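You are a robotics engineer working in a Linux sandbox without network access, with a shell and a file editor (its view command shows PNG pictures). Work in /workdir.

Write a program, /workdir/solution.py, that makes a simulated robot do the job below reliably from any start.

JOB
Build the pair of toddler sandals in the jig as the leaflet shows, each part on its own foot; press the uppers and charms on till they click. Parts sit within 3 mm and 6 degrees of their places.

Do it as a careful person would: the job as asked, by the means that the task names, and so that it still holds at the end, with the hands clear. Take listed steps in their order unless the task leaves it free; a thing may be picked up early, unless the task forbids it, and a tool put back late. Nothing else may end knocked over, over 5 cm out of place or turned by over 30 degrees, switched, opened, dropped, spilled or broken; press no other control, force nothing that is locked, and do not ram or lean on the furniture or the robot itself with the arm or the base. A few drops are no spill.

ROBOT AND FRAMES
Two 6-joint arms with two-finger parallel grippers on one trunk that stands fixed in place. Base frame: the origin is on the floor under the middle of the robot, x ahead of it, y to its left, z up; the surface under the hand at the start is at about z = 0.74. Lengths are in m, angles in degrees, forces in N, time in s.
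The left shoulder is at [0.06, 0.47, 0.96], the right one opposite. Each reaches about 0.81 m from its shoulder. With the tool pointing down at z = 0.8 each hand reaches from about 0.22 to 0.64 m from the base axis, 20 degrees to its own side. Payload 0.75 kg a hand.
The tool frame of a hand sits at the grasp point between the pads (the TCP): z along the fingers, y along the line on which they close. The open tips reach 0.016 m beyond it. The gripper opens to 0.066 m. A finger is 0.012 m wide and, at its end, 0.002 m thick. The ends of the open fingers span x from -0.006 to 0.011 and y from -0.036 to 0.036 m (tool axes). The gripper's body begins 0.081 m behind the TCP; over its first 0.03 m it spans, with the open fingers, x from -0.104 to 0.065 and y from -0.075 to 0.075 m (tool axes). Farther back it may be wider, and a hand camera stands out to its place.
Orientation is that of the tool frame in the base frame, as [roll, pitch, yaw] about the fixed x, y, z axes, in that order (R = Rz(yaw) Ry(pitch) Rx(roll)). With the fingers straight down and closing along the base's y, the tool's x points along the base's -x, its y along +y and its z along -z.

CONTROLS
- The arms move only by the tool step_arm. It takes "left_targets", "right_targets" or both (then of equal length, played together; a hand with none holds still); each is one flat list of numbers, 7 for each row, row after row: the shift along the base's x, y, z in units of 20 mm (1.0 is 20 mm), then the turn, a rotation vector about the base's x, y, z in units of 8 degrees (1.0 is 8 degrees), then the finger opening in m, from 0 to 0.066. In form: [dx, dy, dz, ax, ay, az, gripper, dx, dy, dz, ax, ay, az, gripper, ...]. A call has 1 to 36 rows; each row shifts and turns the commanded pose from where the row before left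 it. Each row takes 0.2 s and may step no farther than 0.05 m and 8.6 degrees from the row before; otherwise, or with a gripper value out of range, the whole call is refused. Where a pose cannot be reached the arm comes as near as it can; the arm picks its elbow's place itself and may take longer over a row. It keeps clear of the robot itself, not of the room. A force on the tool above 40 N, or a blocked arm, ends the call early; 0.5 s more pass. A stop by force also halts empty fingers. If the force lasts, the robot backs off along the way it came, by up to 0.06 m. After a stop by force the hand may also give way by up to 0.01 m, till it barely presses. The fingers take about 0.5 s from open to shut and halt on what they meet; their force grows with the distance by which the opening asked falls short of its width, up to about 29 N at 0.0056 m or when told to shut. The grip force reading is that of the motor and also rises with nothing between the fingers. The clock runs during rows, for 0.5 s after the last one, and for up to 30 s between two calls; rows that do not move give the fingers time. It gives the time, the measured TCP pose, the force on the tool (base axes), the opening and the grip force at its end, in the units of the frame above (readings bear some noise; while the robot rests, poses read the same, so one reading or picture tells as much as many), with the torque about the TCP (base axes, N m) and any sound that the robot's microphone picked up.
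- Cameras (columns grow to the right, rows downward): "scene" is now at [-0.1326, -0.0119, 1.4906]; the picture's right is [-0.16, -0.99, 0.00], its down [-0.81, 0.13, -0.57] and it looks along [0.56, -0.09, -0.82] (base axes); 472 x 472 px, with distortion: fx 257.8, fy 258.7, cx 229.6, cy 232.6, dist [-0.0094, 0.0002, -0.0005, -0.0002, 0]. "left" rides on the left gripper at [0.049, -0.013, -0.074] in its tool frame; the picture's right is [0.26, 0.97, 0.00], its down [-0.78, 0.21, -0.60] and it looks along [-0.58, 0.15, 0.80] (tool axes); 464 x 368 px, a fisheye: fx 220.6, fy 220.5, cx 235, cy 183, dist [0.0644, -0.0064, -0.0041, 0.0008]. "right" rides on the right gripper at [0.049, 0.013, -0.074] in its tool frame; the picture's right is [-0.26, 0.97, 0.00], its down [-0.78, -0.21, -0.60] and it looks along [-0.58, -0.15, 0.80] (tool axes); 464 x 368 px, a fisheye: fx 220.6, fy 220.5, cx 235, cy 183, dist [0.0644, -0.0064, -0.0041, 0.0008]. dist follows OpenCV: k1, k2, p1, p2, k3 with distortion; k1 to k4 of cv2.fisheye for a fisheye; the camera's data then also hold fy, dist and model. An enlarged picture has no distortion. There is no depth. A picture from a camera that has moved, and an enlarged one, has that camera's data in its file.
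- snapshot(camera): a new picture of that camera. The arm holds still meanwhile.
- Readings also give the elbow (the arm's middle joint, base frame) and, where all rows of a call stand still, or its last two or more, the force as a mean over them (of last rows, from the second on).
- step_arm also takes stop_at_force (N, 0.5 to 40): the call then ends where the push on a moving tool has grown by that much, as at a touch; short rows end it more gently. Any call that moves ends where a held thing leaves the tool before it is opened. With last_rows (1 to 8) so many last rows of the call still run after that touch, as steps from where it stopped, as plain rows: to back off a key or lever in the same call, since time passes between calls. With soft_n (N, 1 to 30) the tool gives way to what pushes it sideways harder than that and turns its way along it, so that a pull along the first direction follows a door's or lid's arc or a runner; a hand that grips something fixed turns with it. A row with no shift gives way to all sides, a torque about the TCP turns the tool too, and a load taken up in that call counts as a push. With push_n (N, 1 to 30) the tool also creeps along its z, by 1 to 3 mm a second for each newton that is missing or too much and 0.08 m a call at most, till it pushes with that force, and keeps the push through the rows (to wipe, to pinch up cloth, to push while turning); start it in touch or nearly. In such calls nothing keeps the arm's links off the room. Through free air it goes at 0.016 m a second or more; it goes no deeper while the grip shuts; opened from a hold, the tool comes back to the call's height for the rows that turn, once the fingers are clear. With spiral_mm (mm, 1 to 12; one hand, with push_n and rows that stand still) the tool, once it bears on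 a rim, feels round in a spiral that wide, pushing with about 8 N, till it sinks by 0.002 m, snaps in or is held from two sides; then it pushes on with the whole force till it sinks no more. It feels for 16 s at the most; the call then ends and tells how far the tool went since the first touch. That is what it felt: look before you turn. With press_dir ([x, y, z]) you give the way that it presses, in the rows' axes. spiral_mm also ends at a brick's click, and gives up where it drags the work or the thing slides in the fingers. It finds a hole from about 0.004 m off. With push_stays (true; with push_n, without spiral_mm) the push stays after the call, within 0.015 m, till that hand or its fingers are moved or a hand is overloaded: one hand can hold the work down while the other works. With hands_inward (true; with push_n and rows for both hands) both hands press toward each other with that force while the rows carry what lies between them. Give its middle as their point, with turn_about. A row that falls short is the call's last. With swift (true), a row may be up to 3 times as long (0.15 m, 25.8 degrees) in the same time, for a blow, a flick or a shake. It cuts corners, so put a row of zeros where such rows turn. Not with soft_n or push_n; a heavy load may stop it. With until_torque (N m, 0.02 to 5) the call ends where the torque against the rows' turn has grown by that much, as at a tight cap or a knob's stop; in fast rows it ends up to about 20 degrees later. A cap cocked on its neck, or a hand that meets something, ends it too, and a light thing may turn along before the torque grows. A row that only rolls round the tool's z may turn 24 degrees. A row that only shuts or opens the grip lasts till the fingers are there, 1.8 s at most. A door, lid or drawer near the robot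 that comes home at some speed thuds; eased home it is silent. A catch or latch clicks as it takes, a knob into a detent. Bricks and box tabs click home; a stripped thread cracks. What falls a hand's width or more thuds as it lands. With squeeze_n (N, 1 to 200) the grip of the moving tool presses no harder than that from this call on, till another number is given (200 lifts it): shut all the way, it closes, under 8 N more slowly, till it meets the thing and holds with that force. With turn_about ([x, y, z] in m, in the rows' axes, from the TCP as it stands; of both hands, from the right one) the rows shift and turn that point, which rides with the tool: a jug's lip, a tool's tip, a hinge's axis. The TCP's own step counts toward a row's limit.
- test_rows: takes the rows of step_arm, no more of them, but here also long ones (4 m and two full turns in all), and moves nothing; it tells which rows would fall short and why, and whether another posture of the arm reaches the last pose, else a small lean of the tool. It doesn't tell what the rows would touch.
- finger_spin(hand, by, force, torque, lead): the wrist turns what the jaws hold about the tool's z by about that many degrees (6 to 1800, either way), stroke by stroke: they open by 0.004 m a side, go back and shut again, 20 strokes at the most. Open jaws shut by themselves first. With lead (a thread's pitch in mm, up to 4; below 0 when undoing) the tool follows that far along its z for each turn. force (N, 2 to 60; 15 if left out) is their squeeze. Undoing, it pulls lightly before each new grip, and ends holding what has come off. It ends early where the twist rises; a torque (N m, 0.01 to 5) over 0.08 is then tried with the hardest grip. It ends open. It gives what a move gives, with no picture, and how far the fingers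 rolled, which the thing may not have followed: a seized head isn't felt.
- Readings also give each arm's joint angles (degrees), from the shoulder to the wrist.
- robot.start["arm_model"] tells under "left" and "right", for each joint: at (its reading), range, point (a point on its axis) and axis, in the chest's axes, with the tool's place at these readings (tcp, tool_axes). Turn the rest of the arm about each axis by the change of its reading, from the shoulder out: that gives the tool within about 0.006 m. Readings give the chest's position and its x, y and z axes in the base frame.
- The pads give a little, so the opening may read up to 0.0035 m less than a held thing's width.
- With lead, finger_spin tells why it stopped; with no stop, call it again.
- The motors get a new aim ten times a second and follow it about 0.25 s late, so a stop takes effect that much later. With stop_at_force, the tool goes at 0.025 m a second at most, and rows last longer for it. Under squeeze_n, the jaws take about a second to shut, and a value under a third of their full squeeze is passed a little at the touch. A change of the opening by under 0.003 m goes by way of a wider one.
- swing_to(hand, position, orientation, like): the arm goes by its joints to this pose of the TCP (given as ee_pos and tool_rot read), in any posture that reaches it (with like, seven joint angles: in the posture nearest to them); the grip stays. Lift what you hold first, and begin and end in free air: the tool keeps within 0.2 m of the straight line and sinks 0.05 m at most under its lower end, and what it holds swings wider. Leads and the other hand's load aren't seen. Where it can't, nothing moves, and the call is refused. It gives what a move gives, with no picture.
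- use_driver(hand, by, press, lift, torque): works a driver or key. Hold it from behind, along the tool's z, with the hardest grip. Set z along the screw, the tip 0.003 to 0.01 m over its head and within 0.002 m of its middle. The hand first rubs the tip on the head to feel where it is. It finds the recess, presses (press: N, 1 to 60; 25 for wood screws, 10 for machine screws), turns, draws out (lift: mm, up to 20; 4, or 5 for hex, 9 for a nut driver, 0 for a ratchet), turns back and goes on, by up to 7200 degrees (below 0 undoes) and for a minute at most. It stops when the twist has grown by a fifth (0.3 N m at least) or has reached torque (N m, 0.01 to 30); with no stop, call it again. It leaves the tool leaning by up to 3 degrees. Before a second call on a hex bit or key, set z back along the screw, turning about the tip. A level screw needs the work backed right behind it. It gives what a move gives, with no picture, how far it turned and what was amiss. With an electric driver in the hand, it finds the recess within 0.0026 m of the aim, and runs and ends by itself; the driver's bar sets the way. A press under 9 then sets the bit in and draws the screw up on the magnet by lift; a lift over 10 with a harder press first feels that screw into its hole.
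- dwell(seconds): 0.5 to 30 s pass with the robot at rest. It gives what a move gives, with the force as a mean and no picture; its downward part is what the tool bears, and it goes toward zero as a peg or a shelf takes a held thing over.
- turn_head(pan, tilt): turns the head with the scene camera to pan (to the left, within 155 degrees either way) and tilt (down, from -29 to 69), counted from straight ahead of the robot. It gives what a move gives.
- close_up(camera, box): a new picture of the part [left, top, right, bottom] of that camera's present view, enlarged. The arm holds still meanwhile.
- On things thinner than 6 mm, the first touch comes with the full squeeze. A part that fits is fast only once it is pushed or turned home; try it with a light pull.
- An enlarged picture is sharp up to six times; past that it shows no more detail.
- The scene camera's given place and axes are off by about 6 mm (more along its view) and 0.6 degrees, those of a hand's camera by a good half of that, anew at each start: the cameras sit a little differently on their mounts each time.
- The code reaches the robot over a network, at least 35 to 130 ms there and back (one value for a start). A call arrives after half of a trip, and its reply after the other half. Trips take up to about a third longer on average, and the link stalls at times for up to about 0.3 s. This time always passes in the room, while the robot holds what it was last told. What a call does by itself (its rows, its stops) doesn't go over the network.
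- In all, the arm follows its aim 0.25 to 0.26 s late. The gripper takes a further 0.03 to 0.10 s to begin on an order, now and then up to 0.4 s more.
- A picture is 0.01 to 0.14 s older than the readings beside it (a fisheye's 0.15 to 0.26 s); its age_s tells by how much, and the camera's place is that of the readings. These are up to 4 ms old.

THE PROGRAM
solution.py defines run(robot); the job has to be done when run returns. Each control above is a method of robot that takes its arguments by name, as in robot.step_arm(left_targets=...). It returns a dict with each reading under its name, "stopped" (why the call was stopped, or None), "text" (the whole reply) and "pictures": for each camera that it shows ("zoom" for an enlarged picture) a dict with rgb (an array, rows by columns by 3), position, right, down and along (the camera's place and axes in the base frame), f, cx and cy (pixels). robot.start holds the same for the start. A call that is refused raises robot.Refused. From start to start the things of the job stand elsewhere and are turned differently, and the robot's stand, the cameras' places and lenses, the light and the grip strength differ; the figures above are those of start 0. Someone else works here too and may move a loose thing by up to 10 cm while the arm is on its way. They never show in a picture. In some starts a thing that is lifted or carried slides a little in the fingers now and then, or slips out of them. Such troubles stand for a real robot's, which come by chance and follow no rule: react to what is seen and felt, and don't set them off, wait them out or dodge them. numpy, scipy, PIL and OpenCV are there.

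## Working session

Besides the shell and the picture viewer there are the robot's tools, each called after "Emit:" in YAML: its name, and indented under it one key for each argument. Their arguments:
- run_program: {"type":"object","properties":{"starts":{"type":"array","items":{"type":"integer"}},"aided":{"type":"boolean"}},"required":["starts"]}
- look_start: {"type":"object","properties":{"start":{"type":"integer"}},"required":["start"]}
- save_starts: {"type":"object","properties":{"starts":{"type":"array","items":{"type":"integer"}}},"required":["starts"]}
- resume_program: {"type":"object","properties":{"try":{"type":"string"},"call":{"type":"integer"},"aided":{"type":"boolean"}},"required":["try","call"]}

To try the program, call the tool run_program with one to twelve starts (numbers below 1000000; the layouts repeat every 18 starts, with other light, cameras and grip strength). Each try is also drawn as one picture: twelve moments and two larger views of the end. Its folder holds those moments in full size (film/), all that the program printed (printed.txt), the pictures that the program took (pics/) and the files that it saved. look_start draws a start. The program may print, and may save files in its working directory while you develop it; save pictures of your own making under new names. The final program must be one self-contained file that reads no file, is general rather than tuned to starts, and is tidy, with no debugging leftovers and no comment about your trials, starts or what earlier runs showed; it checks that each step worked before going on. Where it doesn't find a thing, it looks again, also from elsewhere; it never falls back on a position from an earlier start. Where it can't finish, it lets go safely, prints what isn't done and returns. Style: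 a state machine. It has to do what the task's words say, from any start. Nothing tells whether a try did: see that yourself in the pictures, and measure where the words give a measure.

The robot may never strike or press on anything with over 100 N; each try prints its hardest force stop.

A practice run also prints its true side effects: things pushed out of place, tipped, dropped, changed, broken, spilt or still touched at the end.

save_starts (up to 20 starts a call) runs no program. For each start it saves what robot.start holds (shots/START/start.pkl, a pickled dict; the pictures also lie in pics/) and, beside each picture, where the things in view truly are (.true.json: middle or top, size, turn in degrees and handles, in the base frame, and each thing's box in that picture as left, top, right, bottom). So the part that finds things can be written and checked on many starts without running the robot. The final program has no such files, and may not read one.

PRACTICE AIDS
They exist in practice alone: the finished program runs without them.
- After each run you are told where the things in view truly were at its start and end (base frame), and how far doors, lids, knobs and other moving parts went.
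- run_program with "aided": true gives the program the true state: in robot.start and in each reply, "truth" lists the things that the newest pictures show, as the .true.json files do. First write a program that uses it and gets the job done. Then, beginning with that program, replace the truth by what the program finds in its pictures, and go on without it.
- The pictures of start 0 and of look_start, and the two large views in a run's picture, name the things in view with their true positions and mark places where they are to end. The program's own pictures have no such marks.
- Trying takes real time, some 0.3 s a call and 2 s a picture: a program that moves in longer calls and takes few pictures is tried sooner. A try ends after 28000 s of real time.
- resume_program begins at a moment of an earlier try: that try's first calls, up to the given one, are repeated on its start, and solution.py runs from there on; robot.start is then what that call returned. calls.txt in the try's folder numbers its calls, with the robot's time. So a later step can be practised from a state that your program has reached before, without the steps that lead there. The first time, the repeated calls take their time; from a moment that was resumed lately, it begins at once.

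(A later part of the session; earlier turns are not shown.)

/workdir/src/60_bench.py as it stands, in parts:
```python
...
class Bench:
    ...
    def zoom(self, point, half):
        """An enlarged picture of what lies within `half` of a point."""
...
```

View /tmp/b.png

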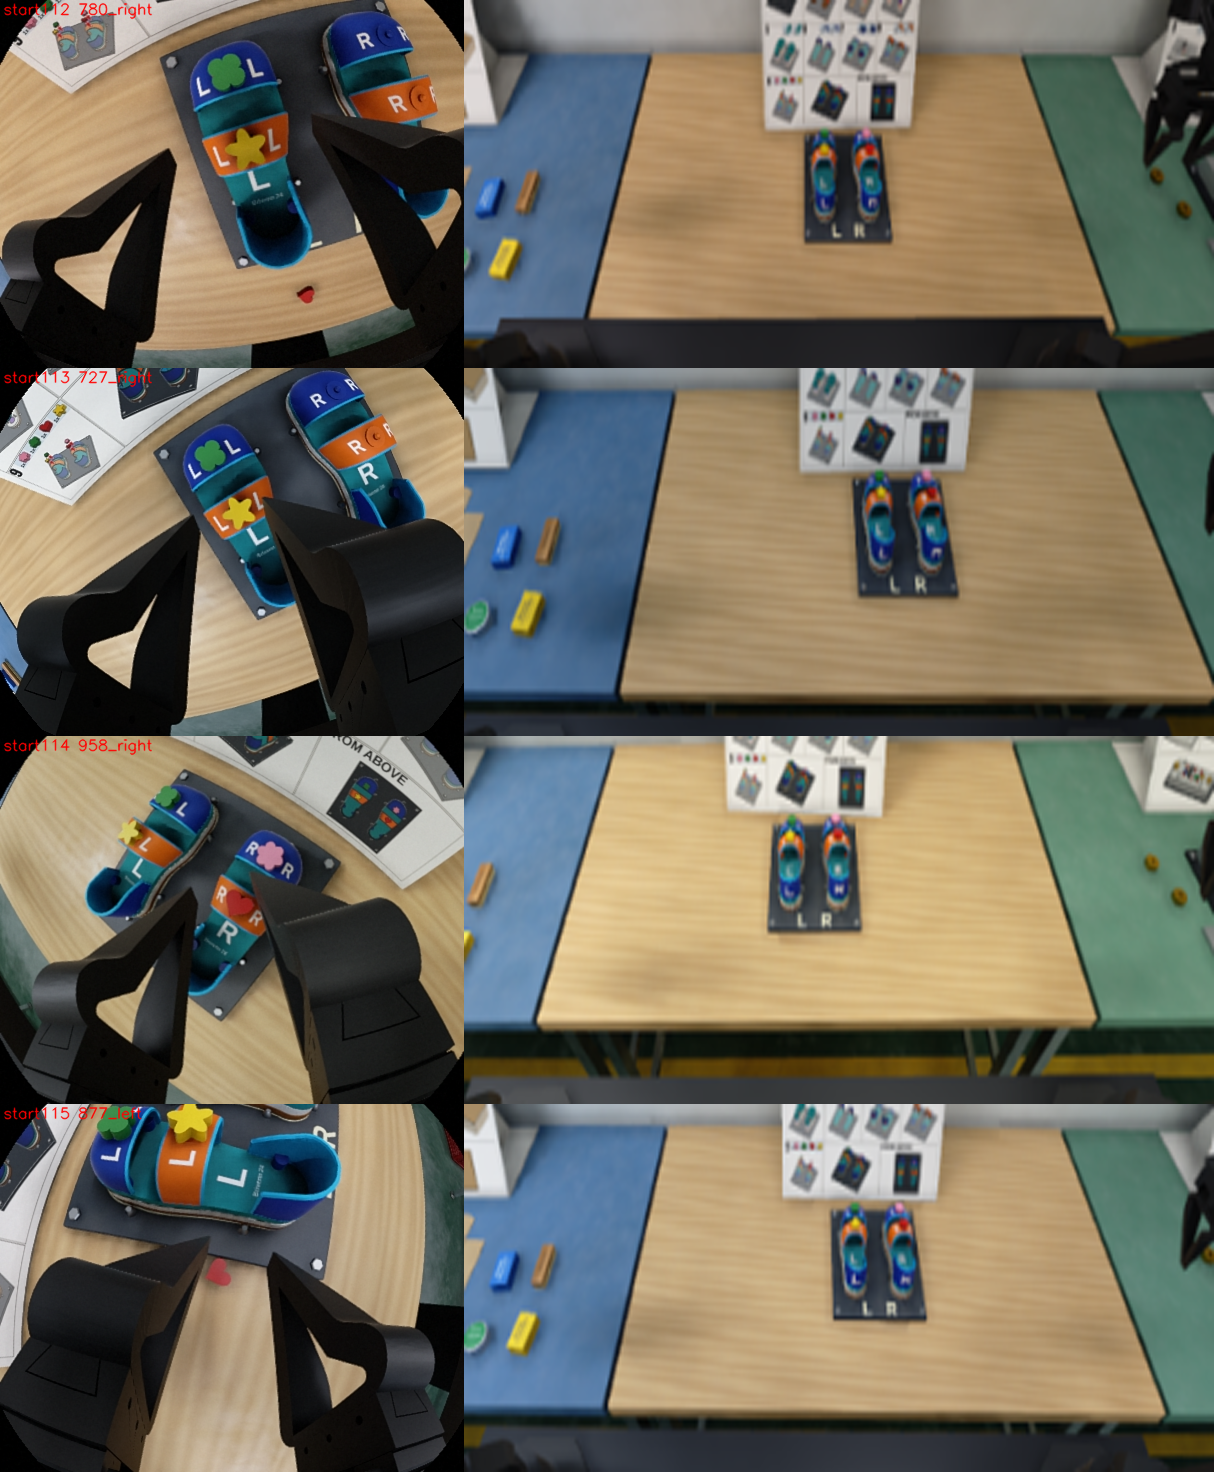

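Emit:
run_program:
  starts: [116,117,118,119]

```text
start 116: the program ran to its end; ended at 2315 s after 1123 calls; force stops 0; side effects: none; picture: runs/038_start116/film.png
truly, at the start (base frame, m): left outsole middle [0.581, 0.163, 0.755], turned -97.0 degrees; left midsole middle [0.599, -0.295, 0.744], turned -88.0 degrees; left footbed middle [0.531, 0.384, 0.744], turned -90.0 degrees; heel cushion middle [0.37, 0.186, 0.744], turned -1.0 degrees; ball cushion middle [0.402, -0.09, 0.744], turned 173.0 degrees; right outsole middle [0.575, -0.385, 0.755], turned -93.0 degrees; right midsole middle [0.638, 0.272, 0.744], turned -107.0 degrees; right footbed middle [0.58, -0.195, 0.744], turned -92.0 degrees; heel cushion middle [0.365, -0.371, 0.744], turned 126.0 degrees; ball cushion middle [0.371, 0.075, 0.744], turned -10.0 degrees; left toe cap middle [0.375, -0.299, 0.757], turned 88.0 degrees; clover charm middle [0.45, -0.225, 0.744], turned 49.0 degrees; left instep strap middle [0.406, 0.305, 0.762], turned 74.0 degrees; star charm middle [0.665, 0.356, 0.744], turned 79.0 degrees; left heel cup middle [0.419, -0.501, 0.76], turned 87.0 degrees; right toe cap middle [0.566, 0.523, 0.757], turned 150.0 degrees
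truly, at the end (base frame, m): left outsole middle [0.559, 0.046, 0.765], turned -91.0 degrees; left midsole middle [0.56, 0.046, 0.762], turned -91.0 degrees; left footbed middle [0.559, 0.046, 0.77], turned -91.0 degrees; right outsole middle [0.561, -0.066, 0.765], turned -89.0 degrees; right midsole middle [0.562, -0.066, 0.762], turned -90.0 degrees; right footbed middle [0.562, -0.066, 0.77], turned -90.0 degrees; left toe cap middle [0.619, 0.044, 0.791], turned -91.0 degrees; left instep strap middle [0.565, 0.046, 0.797], turned -91.0 degrees; star charm middle [0.565, 0.047, 0.819], turned 53.0 degrees; left heel cup middle [0.506, 0.047, 0.794], turned -91.0 degrees; right toe cap middle [0.621, -0.065, 0.791], turned -90.0 degrees; flower charm middle [0.612, -0.064, 0.808], turned -150.0 degrees; right instep strap middle [0.567, -0.066, 0.797], turned -89.0 degrees; heart charm middle [0.567, -0.067, 0.819], turned -89.0 degrees; right heel cup middle [0.508, -0.067, 0.794], turned -90.0 degrees; charm pack middle [0.41, 0.815, 0.749], turned -6.0 degrees
both sandals are built

start 117: the program ran to its end; ended at 1508 s after 755 calls; force stops 0; side effects: none; picture: runs/038_start117/film.png
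truly, at the start (base frame, m): left outsole middle [0.53, 0.225, 0.755], turned -88.0 degrees; left midsole middle [0.582, -0.263, 0.744], turned -78.0 degrees; left footbed middle [0.526, 0.453, 0.744], turned -29.0 degrees; heel cushion middle [0.369, -0.005, 0.744], turned 81.0 degrees; ball cushion middle [0.294, -0.233, 0.744], turned 6.0 degrees; right outsole middle [0.613, -0.417, 0.755], turned 14.0 degrees; right midsole middle [0.56, 0.312, 0.744], turned -90.0 degrees; right footbed middle [0.53, -0.145, 0.744], turned -92.0 degrees; heel cushion middle [0.337, -0.306, 0.744], turned -37.0 degrees; ball cushion middle [0.294, -0.185, 0.744], turned 78.0 degrees; left toe cap middle [0.416, -0.451, 0.757], turned 32.0 degrees; clover charm middle [0.415, -0.128, 0.744], turned 40.0 degrees; left instep strap middle [0.345, 0.237, 0.762], turned -3.0 degrees; star charm middle [0.431, 0.345, 0.744], turned 84.0 degrees; left heel cup middle [0.346, -0.083, 0.76], turned -2.0 degrees; right toe cap middle [0.319, 0.417, 0.757], turned 172.0 degrees
truly, at the end (base frame, m): left outsole middle [0.509, 0.097, 0.765], turned -89.0 degrees; left midsole middle [0.509, 0.096, 0.762], turned -89.0 degrees; left footbed middle [0.509, 0.097, 0.77], turned -89.0 degrees; right outsole middle [0.511, -0.016, 0.765], turned -89.0 degrees; right midsole middle [0.511, -0.015, 0.762], turned -89.0 degrees; right footbed middle [0.512, -0.015, 0.77], turned -89.0 degrees; left toe cap middle [0.569, 0.097, 0.791], turned -89.0 degrees; clover charm middle [0.56, 0.096, 0.808], turned 0.0 degrees; left instep strap middle [0.515, 0.097, 0.797], turned -90.0 degrees; star charm middle [0.516, 0.098, 0.819], turned -90.0 degrees; left heel cup middle [0.455, 0.096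, 0.794], turned -89.0 degrees; right toe cap middle [0.571, -0.014, 0.791], turned -89.0 degrees; flower charm middle [0.562, -0.014, 0.808], turned 151.0 degrees; right instep strap middle [0.517, -0.016, 0.797], turned -88.0 degrees; heart charm middle [0.517, -0.017, 0.819], turned -87.0 degrees; right heel cup middle [0.457, -0.017, 0.794], turned -89.0 degrees
stopped: stopped in row 9 (right hand): the held thing left the tool; the commanded pose is now the measured one
stopped: stopped in row 11 (left hand): the held thing left the tool; the commanded pose is now the measured one
stopped: stopped in row 8 (left hand): the held thing left the tool; the commanded pose is now the measured one
stopped: stopped in row 8 (left hand): the held thing left the tool; the commanded pose is now the measured one
both sandals are built

start 118: the program ran to its end; ended at 1594 s after 833 calls; force stops 0; side effects: none; picture: runs/038_start118/film.png
truly, at the start (base frame, m): left outsole middle [0.499, 0.035, 0.755], turned -92.0 degrees; left midsole middle [0.517, -0.457, 0.744], turned -72.0 degrees; left footbed middle [0.57, 0.272, 0.744], turned -160.0 degrees; heel cushion middle [0.48, 0.209, 0.744], turned -4.0 degrees; ball cushion middle [0.347, -0.111, 0.744], turned -69.0 degrees; right outsole middle [0.679, -0.59, 0.755], turned 158.0 degrees; right midsole middle [0.623, 0.13, 0.744], turned -90.0 degrees; right footbed middle [0.53, -0.345, 0.744], turned -92.0 degrees; heel cushion middle [0.329, -0.159, 0.744], turned -3.0 degrees; ball cushion middle [0.41, -0.352, 0.744], turned -107.0 degrees; left toe cap middle [0.338, -0.473, 0.757], turned 69.0 degrees; clover charm middle [0.495, -0.635, 0.744], turned -116.0 degrees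; left instep strap middle [0.293, 0.244, 0.762], turned 82.0 degrees; star charm middle [0.416, 0.236, 0.744], turned -68.0 degrees; left heel cup middle [0.32, -0.298, 0.76], turned -97.0 degrees; right toe cap middle [0.34, 0.115, 0.757], turned 116.0 degrees
truly, at the end (base frame, m): left outsole middle [0.51, -0.104, 0.765], turned -90.0 degrees; left midsole middle [0.511, -0.103, 0.762], turned -90.0 degrees; left footbed middle [0.511, -0.103, 0.77], turned -90.0 degrees; right outsole middle [0.509, -0.216, 0.765], turned -89.0 degrees; right midsole middle [0.509, -0.216, 0.762], turned -89.0 degrees; right footbed middle [0.509, -0.215, 0.77], turned -89.0 degrees; left toe cap middle [0.57, -0.105, 0.791], turned -91.0 degrees; clover charm middle [0.561, -0.105, 0.808], turned 0.0 degrees; left instep strap middle [0.516, -0.104, 0.797], turned -90.0 degrees; star charm middle [0.517, -0.103, 0.819], turned -90.0 degrees; left heel cup middle [0.456, -0.103, 0.794], turned -91.0 degrees; right toe cap middle [0.569, -0.215, 0.791], turned -90.0 degrees; flower charm middle [0.56, -0.214, 0.808], turned -30.0 degrees; right instep strap middle [0.515, -0.216, 0.797], turned -89.0 degrees; heart charm middle [0.515, -0.217, 0.819], turned -89.0 degrees; right heel cup middle [0.456, -0.217, 0.794], turned -89.0 degrees
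stopped: stopped in row 8 (right hand): the held thing left the tool; the commanded pose is now the measured one
both sandals are built

start 119: the program ran to its end; ended at 1609 s after 812 calls; force stops 0; side effects: none; picture: runs/038_start119/film.png
truly, at the start (base frame, m): left outsole middle [0.574, 0.162, 0.755], turned -85.0 degrees; left midsole middle [0.607, -0.279, 0.744], turned -82.0 degrees; left footbed middle [0.726, 0.423, 0.744], turned -155.0 degrees; heel cushion middle [0.385, 0.158, 0.744], turned 127.0 degrees; ball cushion middle [0.344, 0.04, 0.744], turned -70.0 degrees; right outsole middle [0.522, -0.409, 0.755], turned -96.0 degrees; right midsole middle [0.599, 0.288, 0.744], turned -89.0 degrees; right footbed middle [0.58, -0.168, 0.744], turned -73.0 degrees; heel cushion middle [0.435, -0.231, 0.744], turned -120.0 degrees; ball cushion middle [0.403, -0.055, 0.744], turned 174.0 degrees; left toe cap middle [0.505, -0.558, 0.757], turned -24.0 degrees; clover charm middle [0.484, -0.34, 0.744], turned 104.0 degrees; left instep strap middle [0.453, 0.261, 0.762], turned 172.0 degrees; star charm middle [0.345, 0.318, 0.744], turned 7.0 degrees; left heel cup middle [0.443, -0.169, 0.76], turned -8.0 degrees; right toe cap middle [0.463, 0.395, 0.757], turned -172.0 degrees
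truly, at the end (base frame, m): left outsole middle [0.559, 0.046, 0.765], turned -90.0 degrees; left midsole middle [0.559, 0.046, 0.762], turned -90.0 degrees; left footbed middle [0.56, 0.047, 0.77], turned -90.0 degrees; right outsole middle [0.559, -0.067, 0.765], turned -90.0 degrees; right midsole middle [0.559, -0.067, 0.762], turned -90.0 degrees; right footbed middle [0.559, -0.067, 0.77], turned -90.0 degrees; left toe cap middle [0.619, 0.045, 0.791], turned -91.0 degrees; clover charm middle [0.61, 0.045, 0.808], turned 89.0 degrees; left instep strap middle [0.565, 0.046, 0.797], turned -90.0 degrees; star charm middle [0.566, 0.047, 0.819], turned -162.0 degrees; left heel cup middle [0.506, 0.046, 0.794], turned -90.0 degrees; right toe cap middle [0.619, -0.066, 0.791], turned -90.0 degrees; flower charm middle [0.61, -0.066, 0.808], turned -150.0 degrees; right instep strap middle [0.565, -0.067, 0.797], turned -91.0 degrees; heart charm middle [0.565, -0.068, 0.819], turned -91.0 degrees; right heel cup middle [0.506, -0.067, 0.794], turned -90.0 degrees
both sandals are built
```

```bash
cd /workdir; R="038_start116 038_start117 038_start118 038_start119"; python3 dev/chk.py $R; python3 dev/chk2.py $R
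```

```text
(no output)
```

View /tmp/a.png

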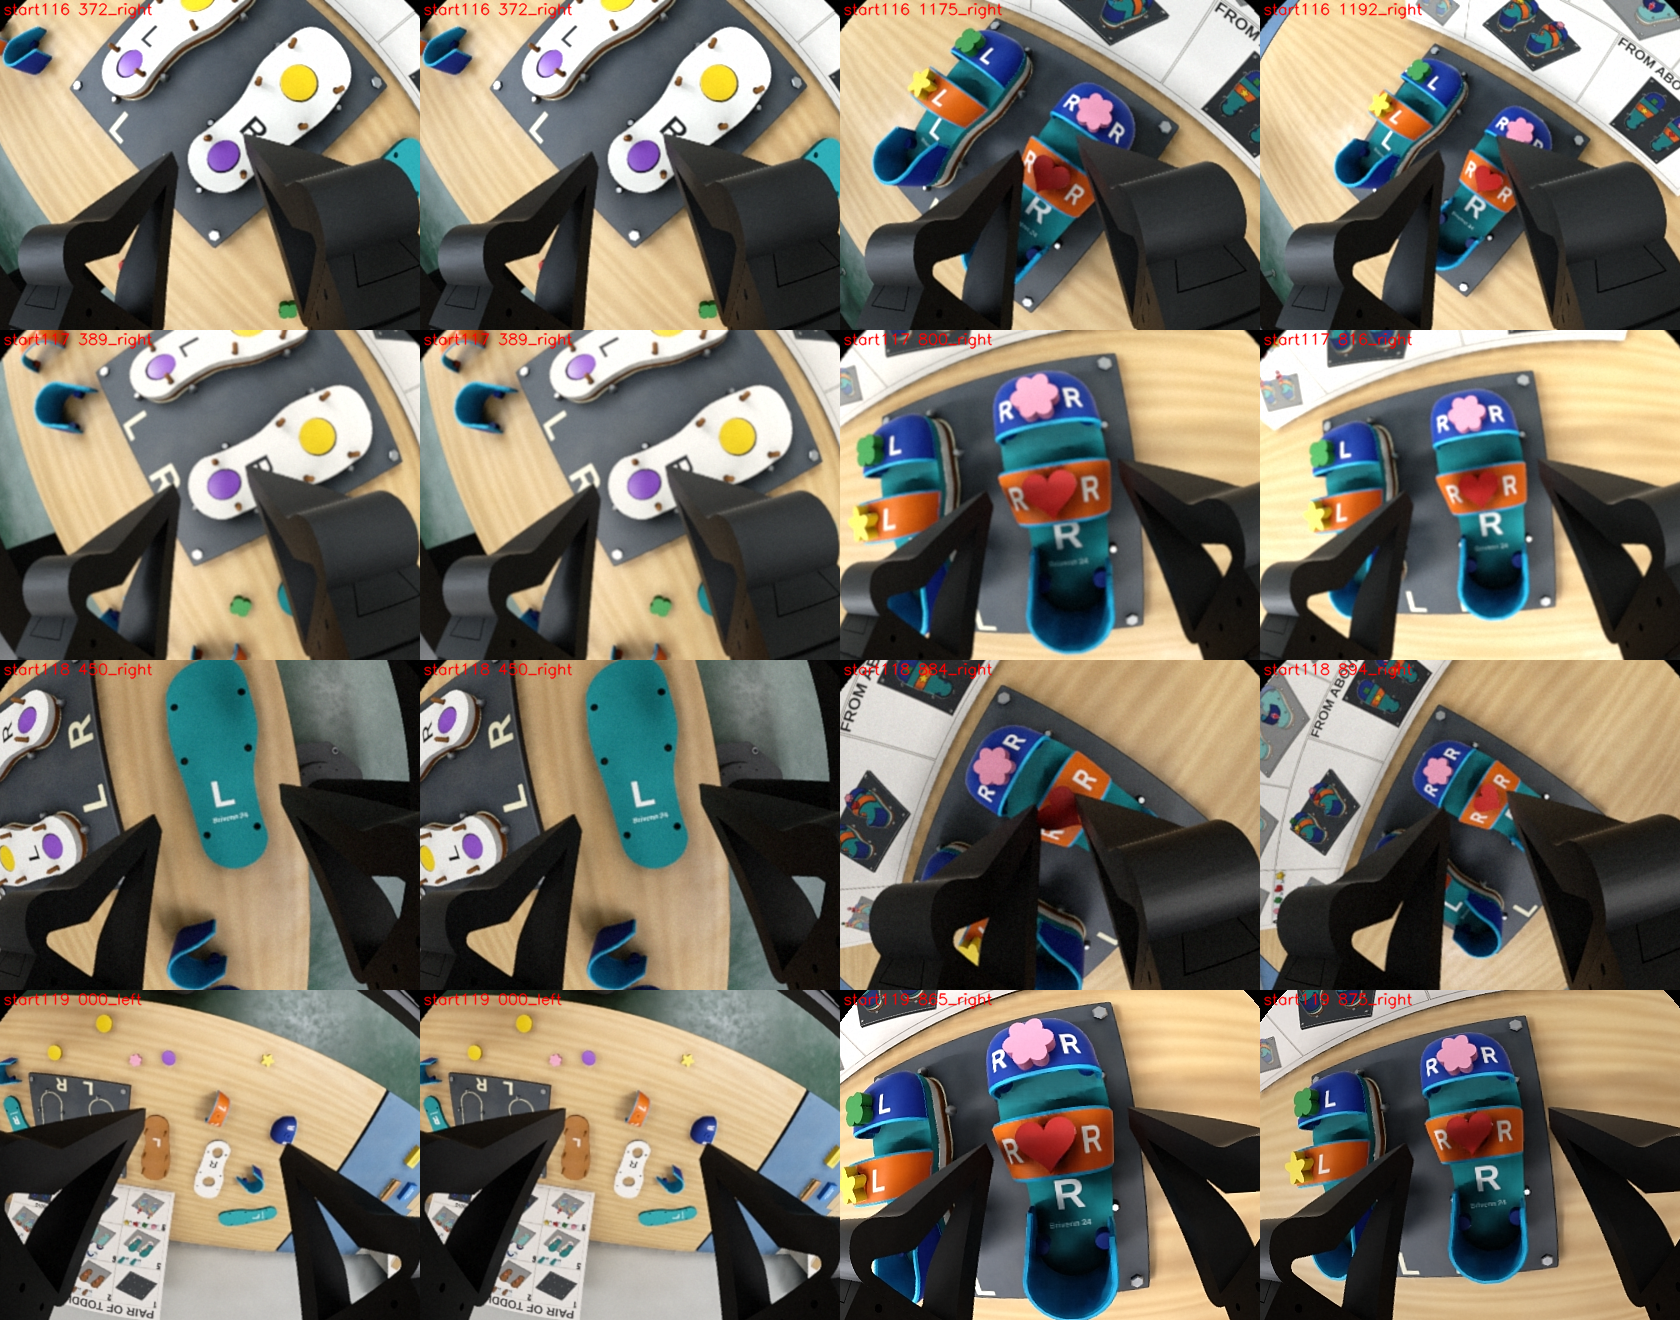

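View /tmp/b.png

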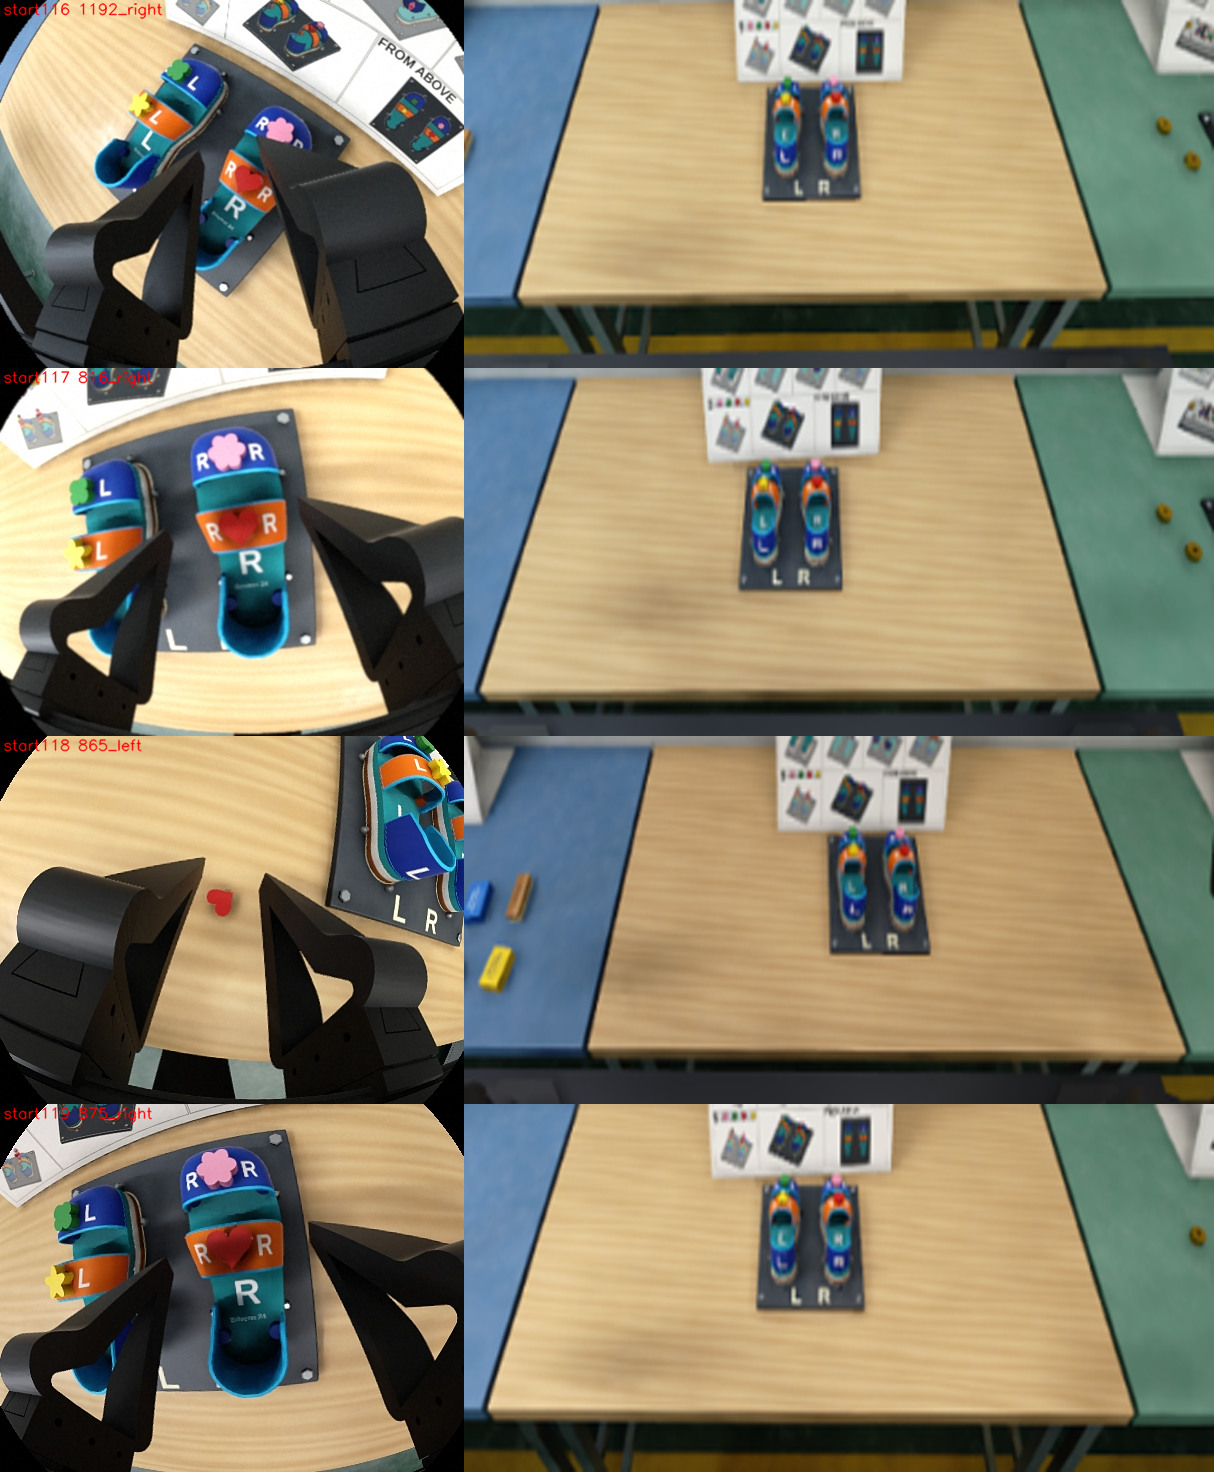

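```bash
cd /workdir; cat > dev/chk3.py <<'E'
# chk3.py RUN... : the enlarged pictures with a cushion in the middle and white all round it
import sys,glob,cv2,numpy as np
rows=[]
for run in sys.argv[1:]:
    fs=sorted(glob.glob(f'/workdir/runs/{run}/pics/*zoom.png'),key=lambda f:int(f.split('/')[-1].split('_')[0])); ims=[]
    for f in fs:
        im=cv2.resize(cv2.imread(f),(200,200)); h,s,v=cv2.cvtColor(im,cv2.COLOR_BGR2HSV).astype(int).transpose(2,0,1)
        mid=(slice(80,120),slice(80,120))
        c=max(((h>18)&(h<36)&(s>130)&(v>80))[mid].mean(),((h>120)&(h<152)&(s>50)&(v>50))[mid].mean())
        if c>0.7 and ((s<75)&(v>100)).mean()>0.3:
            cv2.putText(im,run[9:]+' '+f.split('/')[-1][:-9],(3,14),0,0.5,(0,0,255),1,cv2.LINE_AA); ims.append(im)
    ims+=[np.zeros((200,200,3),np.uint8)]*(-len(ims)%8)
    rows+=[np.hstack(ims[k:k+8]) for k in range(0,len(ims),8)]
cv2.imwrite('/tmp/c.png',np.vstack(rows)); print(len(rows))
E
python3 dev/chk3.py 037_start112 037_start113 037_start114 037_start115 038_start116 038_start117 038_start118 038_start119
```

```text
13
```

View /tmp/c.png

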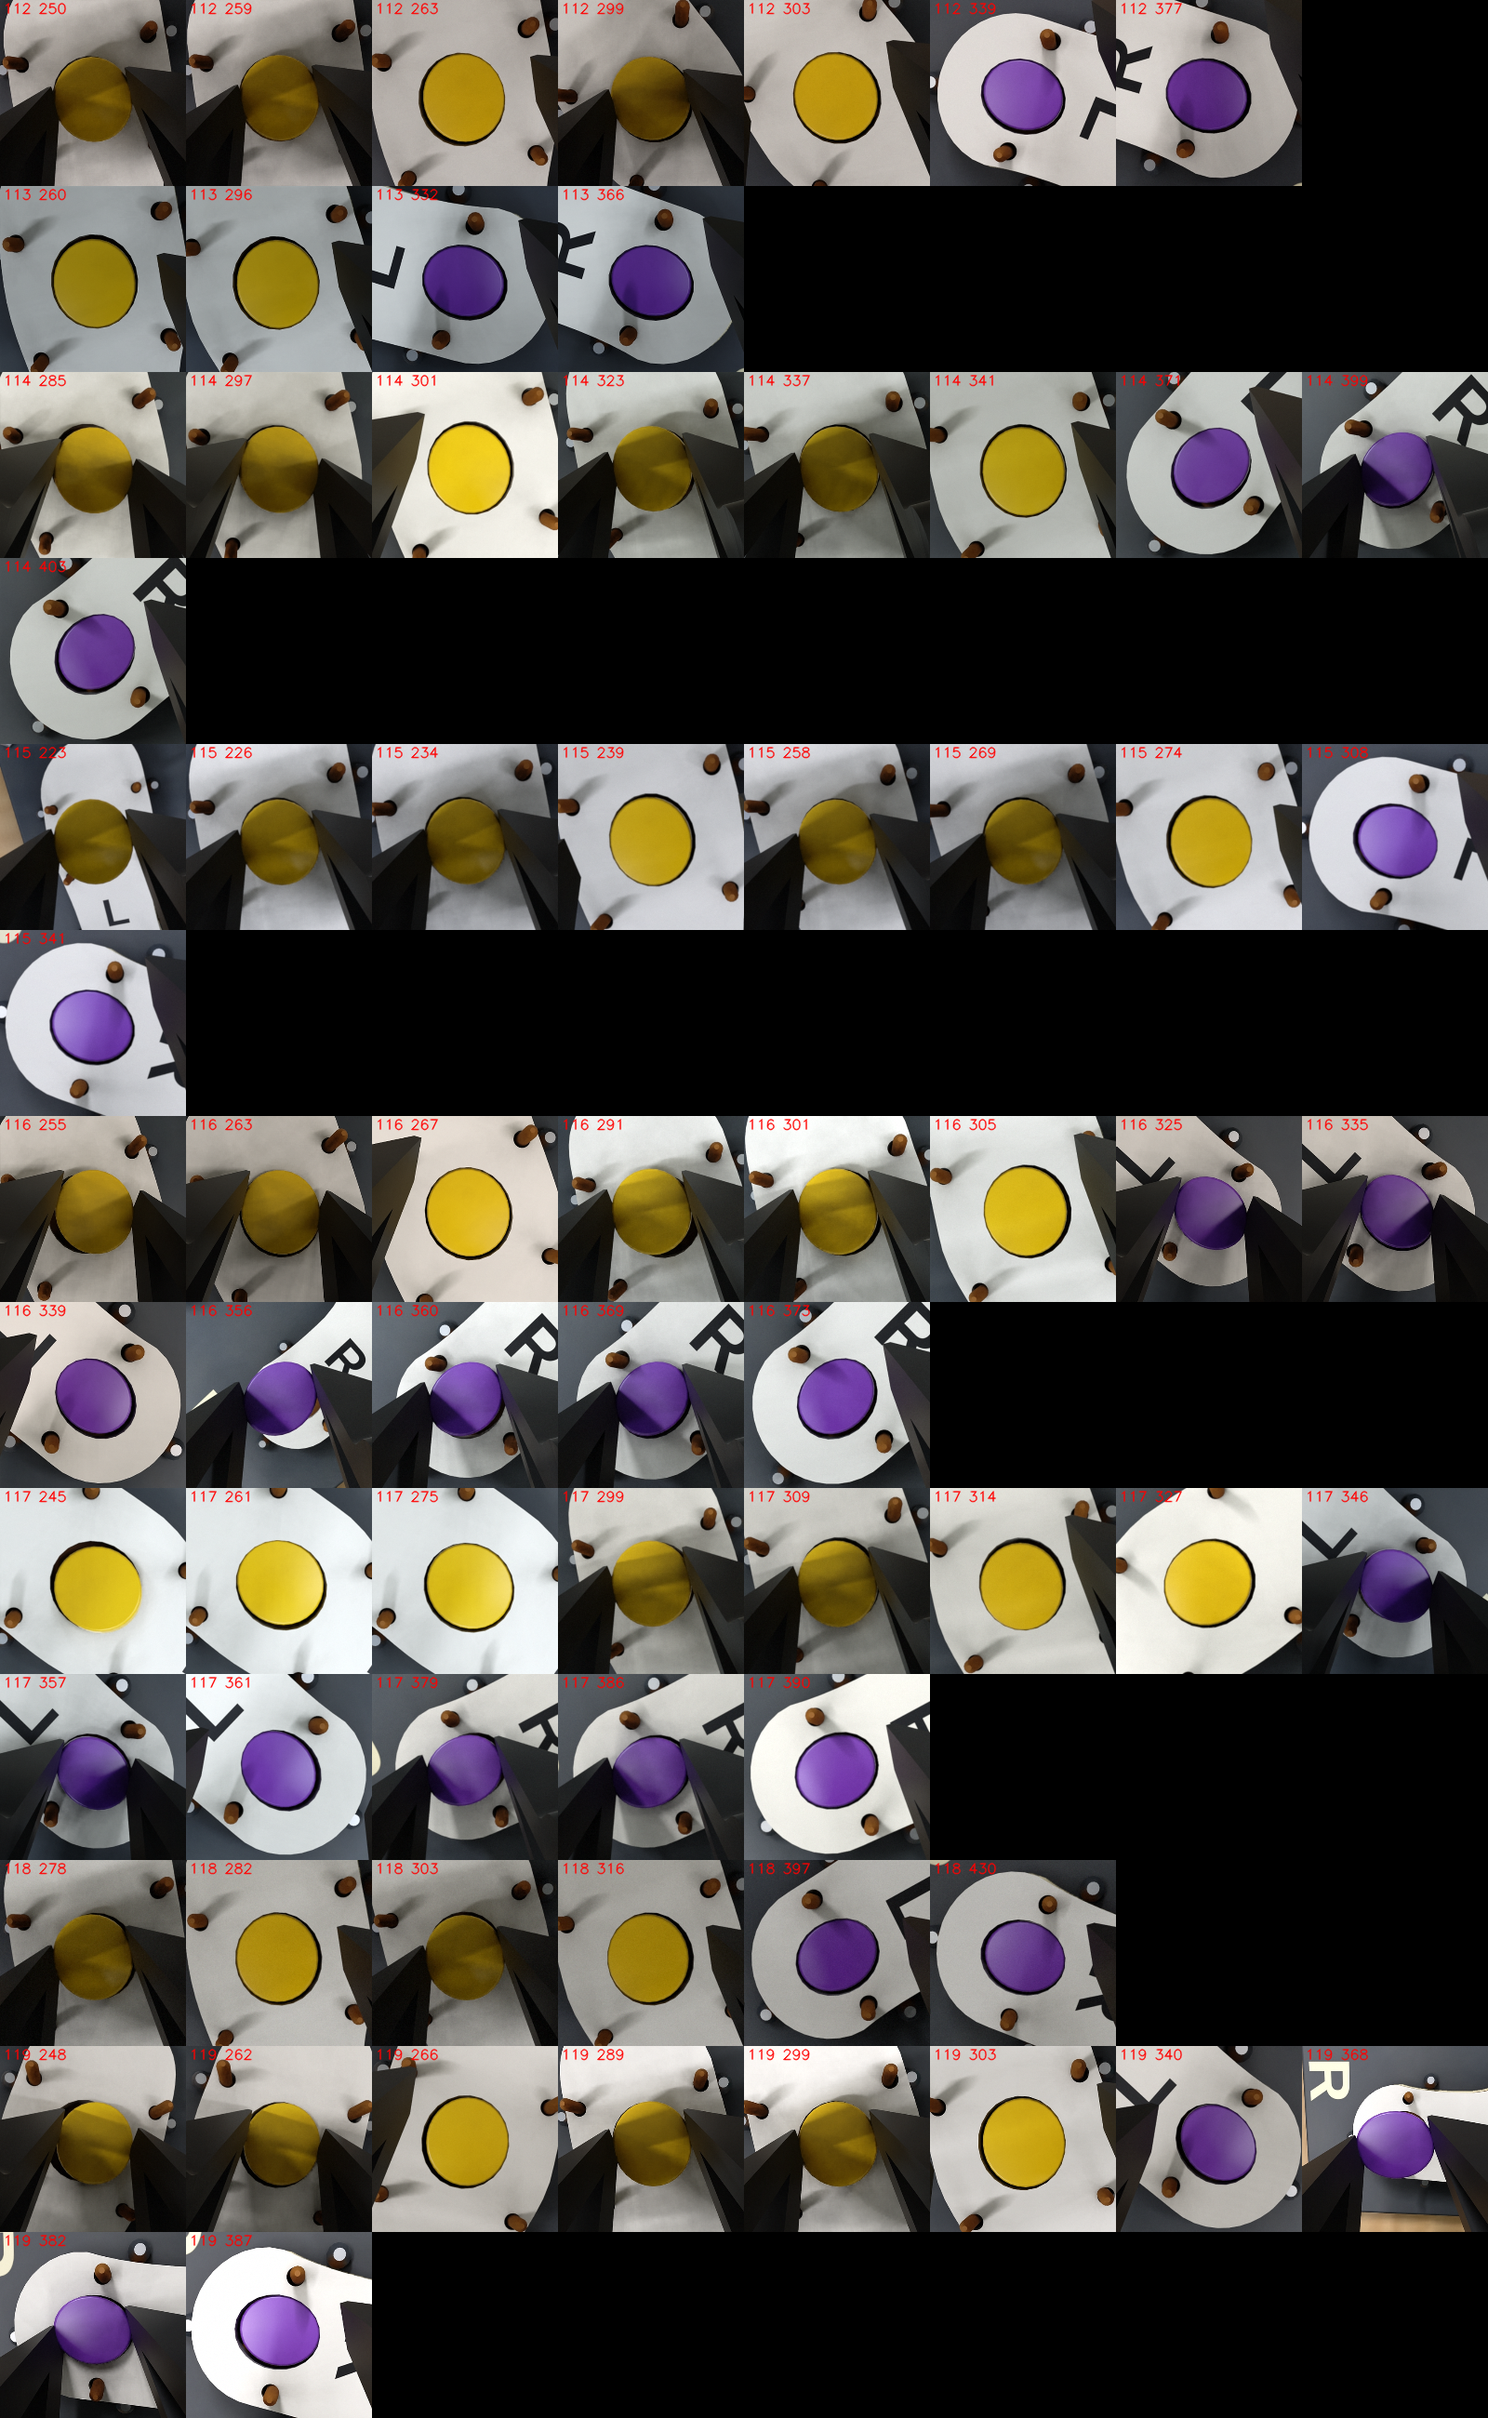

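Emit:
run_program:
  starts: [120,121,122,123]

```text
start 120: the program ran to its end; ended at 1973 s after 1012 calls; force stops 0; side effects: none; picture: runs/039_start120/film.png
truly, at the start (base frame, m): left outsole middle [0.58, 0.175, 0.755], turned -88.0 degrees; left midsole middle [0.697, -0.288, 0.744], turned -86.0 degrees; left footbed middle [0.58, 0.365, 0.744], turned -87.0 degrees; heel cushion middle [0.447, 0.273, 0.744], turned 67.0 degrees; ball cushion middle [0.364, -0.131, 0.744], turned -157.0 degrees; right outsole middle [0.498, -0.471, 0.755], turned 172.0 degrees; right midsole middle [0.586, 0.27, 0.744], turned -83.0 degrees; right footbed middle [0.551, -0.195, 0.744], turned -86.0 degrees; heel cushion middle [0.501, -0.281, 0.744], turned 22.0 degrees; ball cushion middle [0.415, -0.18, 0.744], turned 83.0 degrees; left toe cap middle [0.406, -0.427, 0.757], turned -178.0 degrees; clover charm middle [0.346, -0.378, 0.744], turned -169.0 degrees; left instep strap middle [0.658, 0.46, 0.762], turned -169.0 degrees; star charm middle [0.428, 0.441, 0.744], turned 97.0 degrees; left heel cup middle [0.403, -0.292, 0.76], turned -33.0 degrees; right toe cap middle [0.409, 0.354, 0.757], turned 3.0 degrees
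truly, at the end (base frame, m): left outsole middle [0.559, 0.046, 0.765], turned -90.0 degrees; left midsole middle [0.56, 0.046, 0.762], turned -90.0 degrees; left footbed middle [0.559, 0.046, 0.77], turned -90.0 degrees; right outsole middle [0.561, -0.066, 0.765], turned -90.0 degrees; right midsole middle [0.561, -0.067, 0.762], turned -90.0 degrees; right footbed middle [0.561, -0.066, 0.77], turned -90.0 degrees; left toe cap middle [0.619, 0.046, 0.791], turned -90.0 degrees; left instep strap middle [0.565, 0.047, 0.797], turned -91.0 degrees; left heel cup middle [0.505, 0.047, 0.794], turned -90.0 degrees; right toe cap middle [0.621, -0.065, 0.791], turned -89.0 degrees; flower charm middle [0.612, -0.065, 0.808], turned 148.0 degrees; right instep strap middle [0.567, -0.066, 0.797], turned -90.0 degrees; heart charm middle [0.566, -0.068, 0.819], turned -90.0 degrees; right heel cup middle [0.507, -0.067, 0.794], turned -89.0 degrees; charm pack middle [0.41, 0.815, 0.749], turned -6.0 degrees; balm tin middle [0.4, 0.92, 0.749], turned -90.0 degrees
stopped: stopped in row 9 (left hand): the held thing left the tool; the commanded pose is now the measured one
both sandals are built

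start 121: the program ran to its end; ended at 1443 s after 712 calls; force stops 0; side effects: none; picture: runs/039_start121/film.png
truly, at the start (base frame, m): left outsole middle [0.532, 0.025, 0.755], turned -90.0 degrees; left midsole middle [0.509, -0.451, 0.744], turned -96.0 degrees; left footbed middle [0.606, 0.287, 0.744], turned -8.0 degrees; heel cushion middle [0.301, 0.14, 0.744], turned 131.0 degrees; ball cushion middle [0.33, -0.122, 0.744], turned -106.0 degrees; right outsole middle [0.545, -0.599, 0.755], turned 51.0 degrees; right midsole middle [0.512, 0.117, 0.744], turned -88.0 degrees; right footbed middle [0.539, -0.352, 0.744], turned -95.0 degrees; heel cushion middle [0.338, -0.209, 0.744], turned -39.0 degrees; ball cushion middle [0.294, 0.015, 0.744], turned -19.0 degrees; left toe cap middle [0.396, -0.613, 0.757], turned -142.0 degrees; clover charm middle [0.284, -0.44, 0.744], turned -89.0 degrees; left instep strap middle [0.372, 0.16, 0.762], turned -95.0 degrees; star charm middle [0.314, 0.241, 0.744], turned -87.0 degrees; left heel cup middle [0.315, -0.325, 0.76], turned -66.0 degrees; right toe cap middle [0.451, 0.198, 0.757], turned 88.0 degrees
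truly, at the end (base frame, m): left outsole middle [0.51, -0.103, 0.765], turned -90.0 degrees; left midsole middle [0.511, -0.103, 0.762], turned -90.0 degrees; left footbed middle [0.511, -0.104, 0.77], turned -90.0 degrees; right outsole middle [0.51, -0.216, 0.765], turned -89.0 degrees; right midsole middle [0.51, -0.216, 0.762], turned -89.0 degrees; right footbed middle [0.509, -0.217, 0.77], turned -89.0 degrees; left toe cap middle [0.57, -0.104, 0.791], turned -90.0 degrees; clover charm middle [0.561, -0.105, 0.808], turned 90.0 degrees; left instep strap middle [0.516, -0.103, 0.797], turned -90.0 degrees; star charm middle [0.516, -0.102, 0.819], turned -18.0 degrees; left heel cup middle [0.456, -0.103, 0.794], turned -91.0 degrees; right toe cap middle [0.569, -0.214, 0.791], turned -89.0 degrees; flower charm middle [0.561, -0.214, 0.808], turned -150.0 degrees; right instep strap middle [0.516, -0.216, 0.797], turned -89.0 degrees; heart charm middle [0.515, -0.217, 0.819], turned -89.0 degrees; right heel cup middle [0.456, -0.217, 0.794], turned -90.0 degrees
both sandals are built

start 122: the program ran to its end; ended at 2570 s after 1285 calls; force stops 0; side effects: none; picture: runs/039_start122/film.png
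truly, at the start (base frame, m): left outsole middle [0.522, 0.004, 0.755], turned -88.0 degrees; left midsole middle [0.524, -0.442, 0.744], turned -77.0 degrees; left footbed middle [0.632, 0.294, 0.744], turned -38.0 degrees; heel cushion middle [0.328, -0.101, 0.744], turned -145.0 degrees; ball cushion middle [0.347, -0.158, 0.744], turned -103.0 degrees; right outsole middle [0.713, -0.511, 0.755], turned 49.0 degrees; right midsole middle [0.463, 0.127, 0.744], turned -91.0 degrees; right footbed middle [0.528, -0.339, 0.744], turned -88.0 degrees; heel cushion middle [0.375, -0.002, 0.744], turned -154.0 degrees; ball cushion middle [0.381, -0.322, 0.744], turned -12.0 degrees; left toe cap middle [0.373, -0.393, 0.757], turned -96.0 degrees; clover charm middle [0.395, -0.659, 0.744], turned 87.0 degrees; left instep strap middle [0.506, 0.264, 0.762], turned 150.0 degrees; star charm middle [0.35, 0.192, 0.744], turned -169.0 degrees; left heel cup middle [0.374, -0.524, 0.76], turned -113.0 degrees; right toe cap middle [0.329, 0.287, 0.757], turned 63.0 degrees
truly, at the end (base frame, m): left outsole middle [0.509, -0.104, 0.765], turned -90.0 degrees; left midsole middle [0.509, -0.103, 0.762], turned -90.0 degrees; left footbed middle [0.632, 0.294, 0.744], turned -38.0 degrees; heel cushion middle [0.441, -0.223, 0.77], turned -77.0 degrees; ball cushion middle [0.539, -0.104, 0.762], turned 91.0 degrees; right outsole middle [0.509, -0.216, 0.765], turned -89.0 degrees; right midsole middle [0.509, -0.217, 0.762], turned -89.0 degrees; right footbed middle [0.528, -0.339, 0.744], turned -88.0 degrees; heel cushion middle [0.458, -0.104, 0.762], turned -89.0 degrees; ball cushion middle [0.539, -0.216, 0.762], turned 91.0 degrees; left toe cap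 middle [0.373, -0.393, 0.757], turned -96.0 degrees; clover charm middle [0.395, -0.659, 0.744], turned 87.0 degrees; left instep strap middle [0.506, 0.264, 0.762], turned 150.0 degrees; star charm middle [0.35, 0.192, 0.744], turned -169.0 degrees; left heel cup middle [0.374, -0.524, 0.76], turned -113.0 degrees; right toe cap middle [0.329, 0.287, 0.757], turned 63.0 degrees
stopped: stopped in row 8 (right hand): the held thing left the tool; the commanded pose is now the measured one
not done: right heel cushion, left footbed, right footbed, left toe cap, right toe cap, left heel cup, right heel cup, left strap, right strap, left clover, left star, right flower, right heart

start 123: the program ran to its end; ended at 1442 s after 723 calls; force stops 0; side effects: none; picture: runs/039_start123/film.png
truly, at the start (base frame, m): left outsole middle [0.51, 0.018, 0.755], turned 106.0 degrees; left midsole middle [0.548, -0.437, 0.744], turned -89.0 degrees; left footbed middle [0.526, 0.213, 0.744], turned -91.0 degrees; heel cushion middle [0.39, 0.214, 0.744], turned -74.0 degrees; ball cushion middle [0.339, -0.123, 0.744], turned 125.0 degrees; right outsole middle [0.663, -0.558, 0.755], turned -72.0 degrees; right midsole middle [0.533, 0.128, 0.744], turned -89.0 degrees; right footbed middle [0.533, -0.331, 0.744], turned -89.0 degrees; heel cushion middle [0.319, -0.277, 0.744], turned 166.0 degrees; ball cushion middle [0.335, -0.219, 0.744], turned 22.0 degrees; left toe cap middle [0.373, -0.426, 0.757], turned -36.0 degrees; clover charm middle [0.308, -0.578, 0.744], turned 43.0 degrees; left instep strap middle [0.333, 0.139, 0.762], turned -123.0 degrees; star charm middle [0.644, 0.203, 0.744], turned 132.0 degrees; left heel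 cup middle [0.339, -0.346, 0.76], turned 90.0 degrees; right toe cap middle [0.341, 0.315, 0.757], turned -66.0 degrees
truly, at the end (base frame, m): left outsole middle [0.511, -0.104, 0.765], turned -91.0 degrees; left midsole middle [0.511, -0.105, 0.762], turned -91.0 degrees; left footbed middle [0.511, -0.104, 0.77], turned -91.0 degrees; right outsole middle [0.511, -0.216, 0.765], turned -89.0 degrees; right midsole middle [0.512, -0.216, 0.762], turned -89.0 degrees; right footbed middle [0.511, -0.217, 0.77], turned -89.0 degrees; left toe cap middle [0.571, -0.106, 0.791], turned -91.0 degrees; left instep strap middle [0.517, -0.104, 0.797], turned -90.0 degrees; left heel cup middle [0.457, -0.103, 0.794], turned -91.0 degrees; right toe cap middle [0.571, -0.214, 0.791], turned -89.0 degrees; flower charm middle [0.562, -0.214, 0.808], turned -29.0 degrees; right instep strap middle [0.517, -0.216, 0.797], turned -89.0 degrees; heart charm middle [0.517, -0.217, 0.819], turned -90.0 degrees; right heel cup middle [0.458, -0.217, 0.794], turned -90.0 degrees; charm pack middle [0.36, 0.665, 0.749], turned -6.0 degrees; balm tin middle [0.35, 0.77, 0.749], turned -90.0 degrees
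both sandals are built
```

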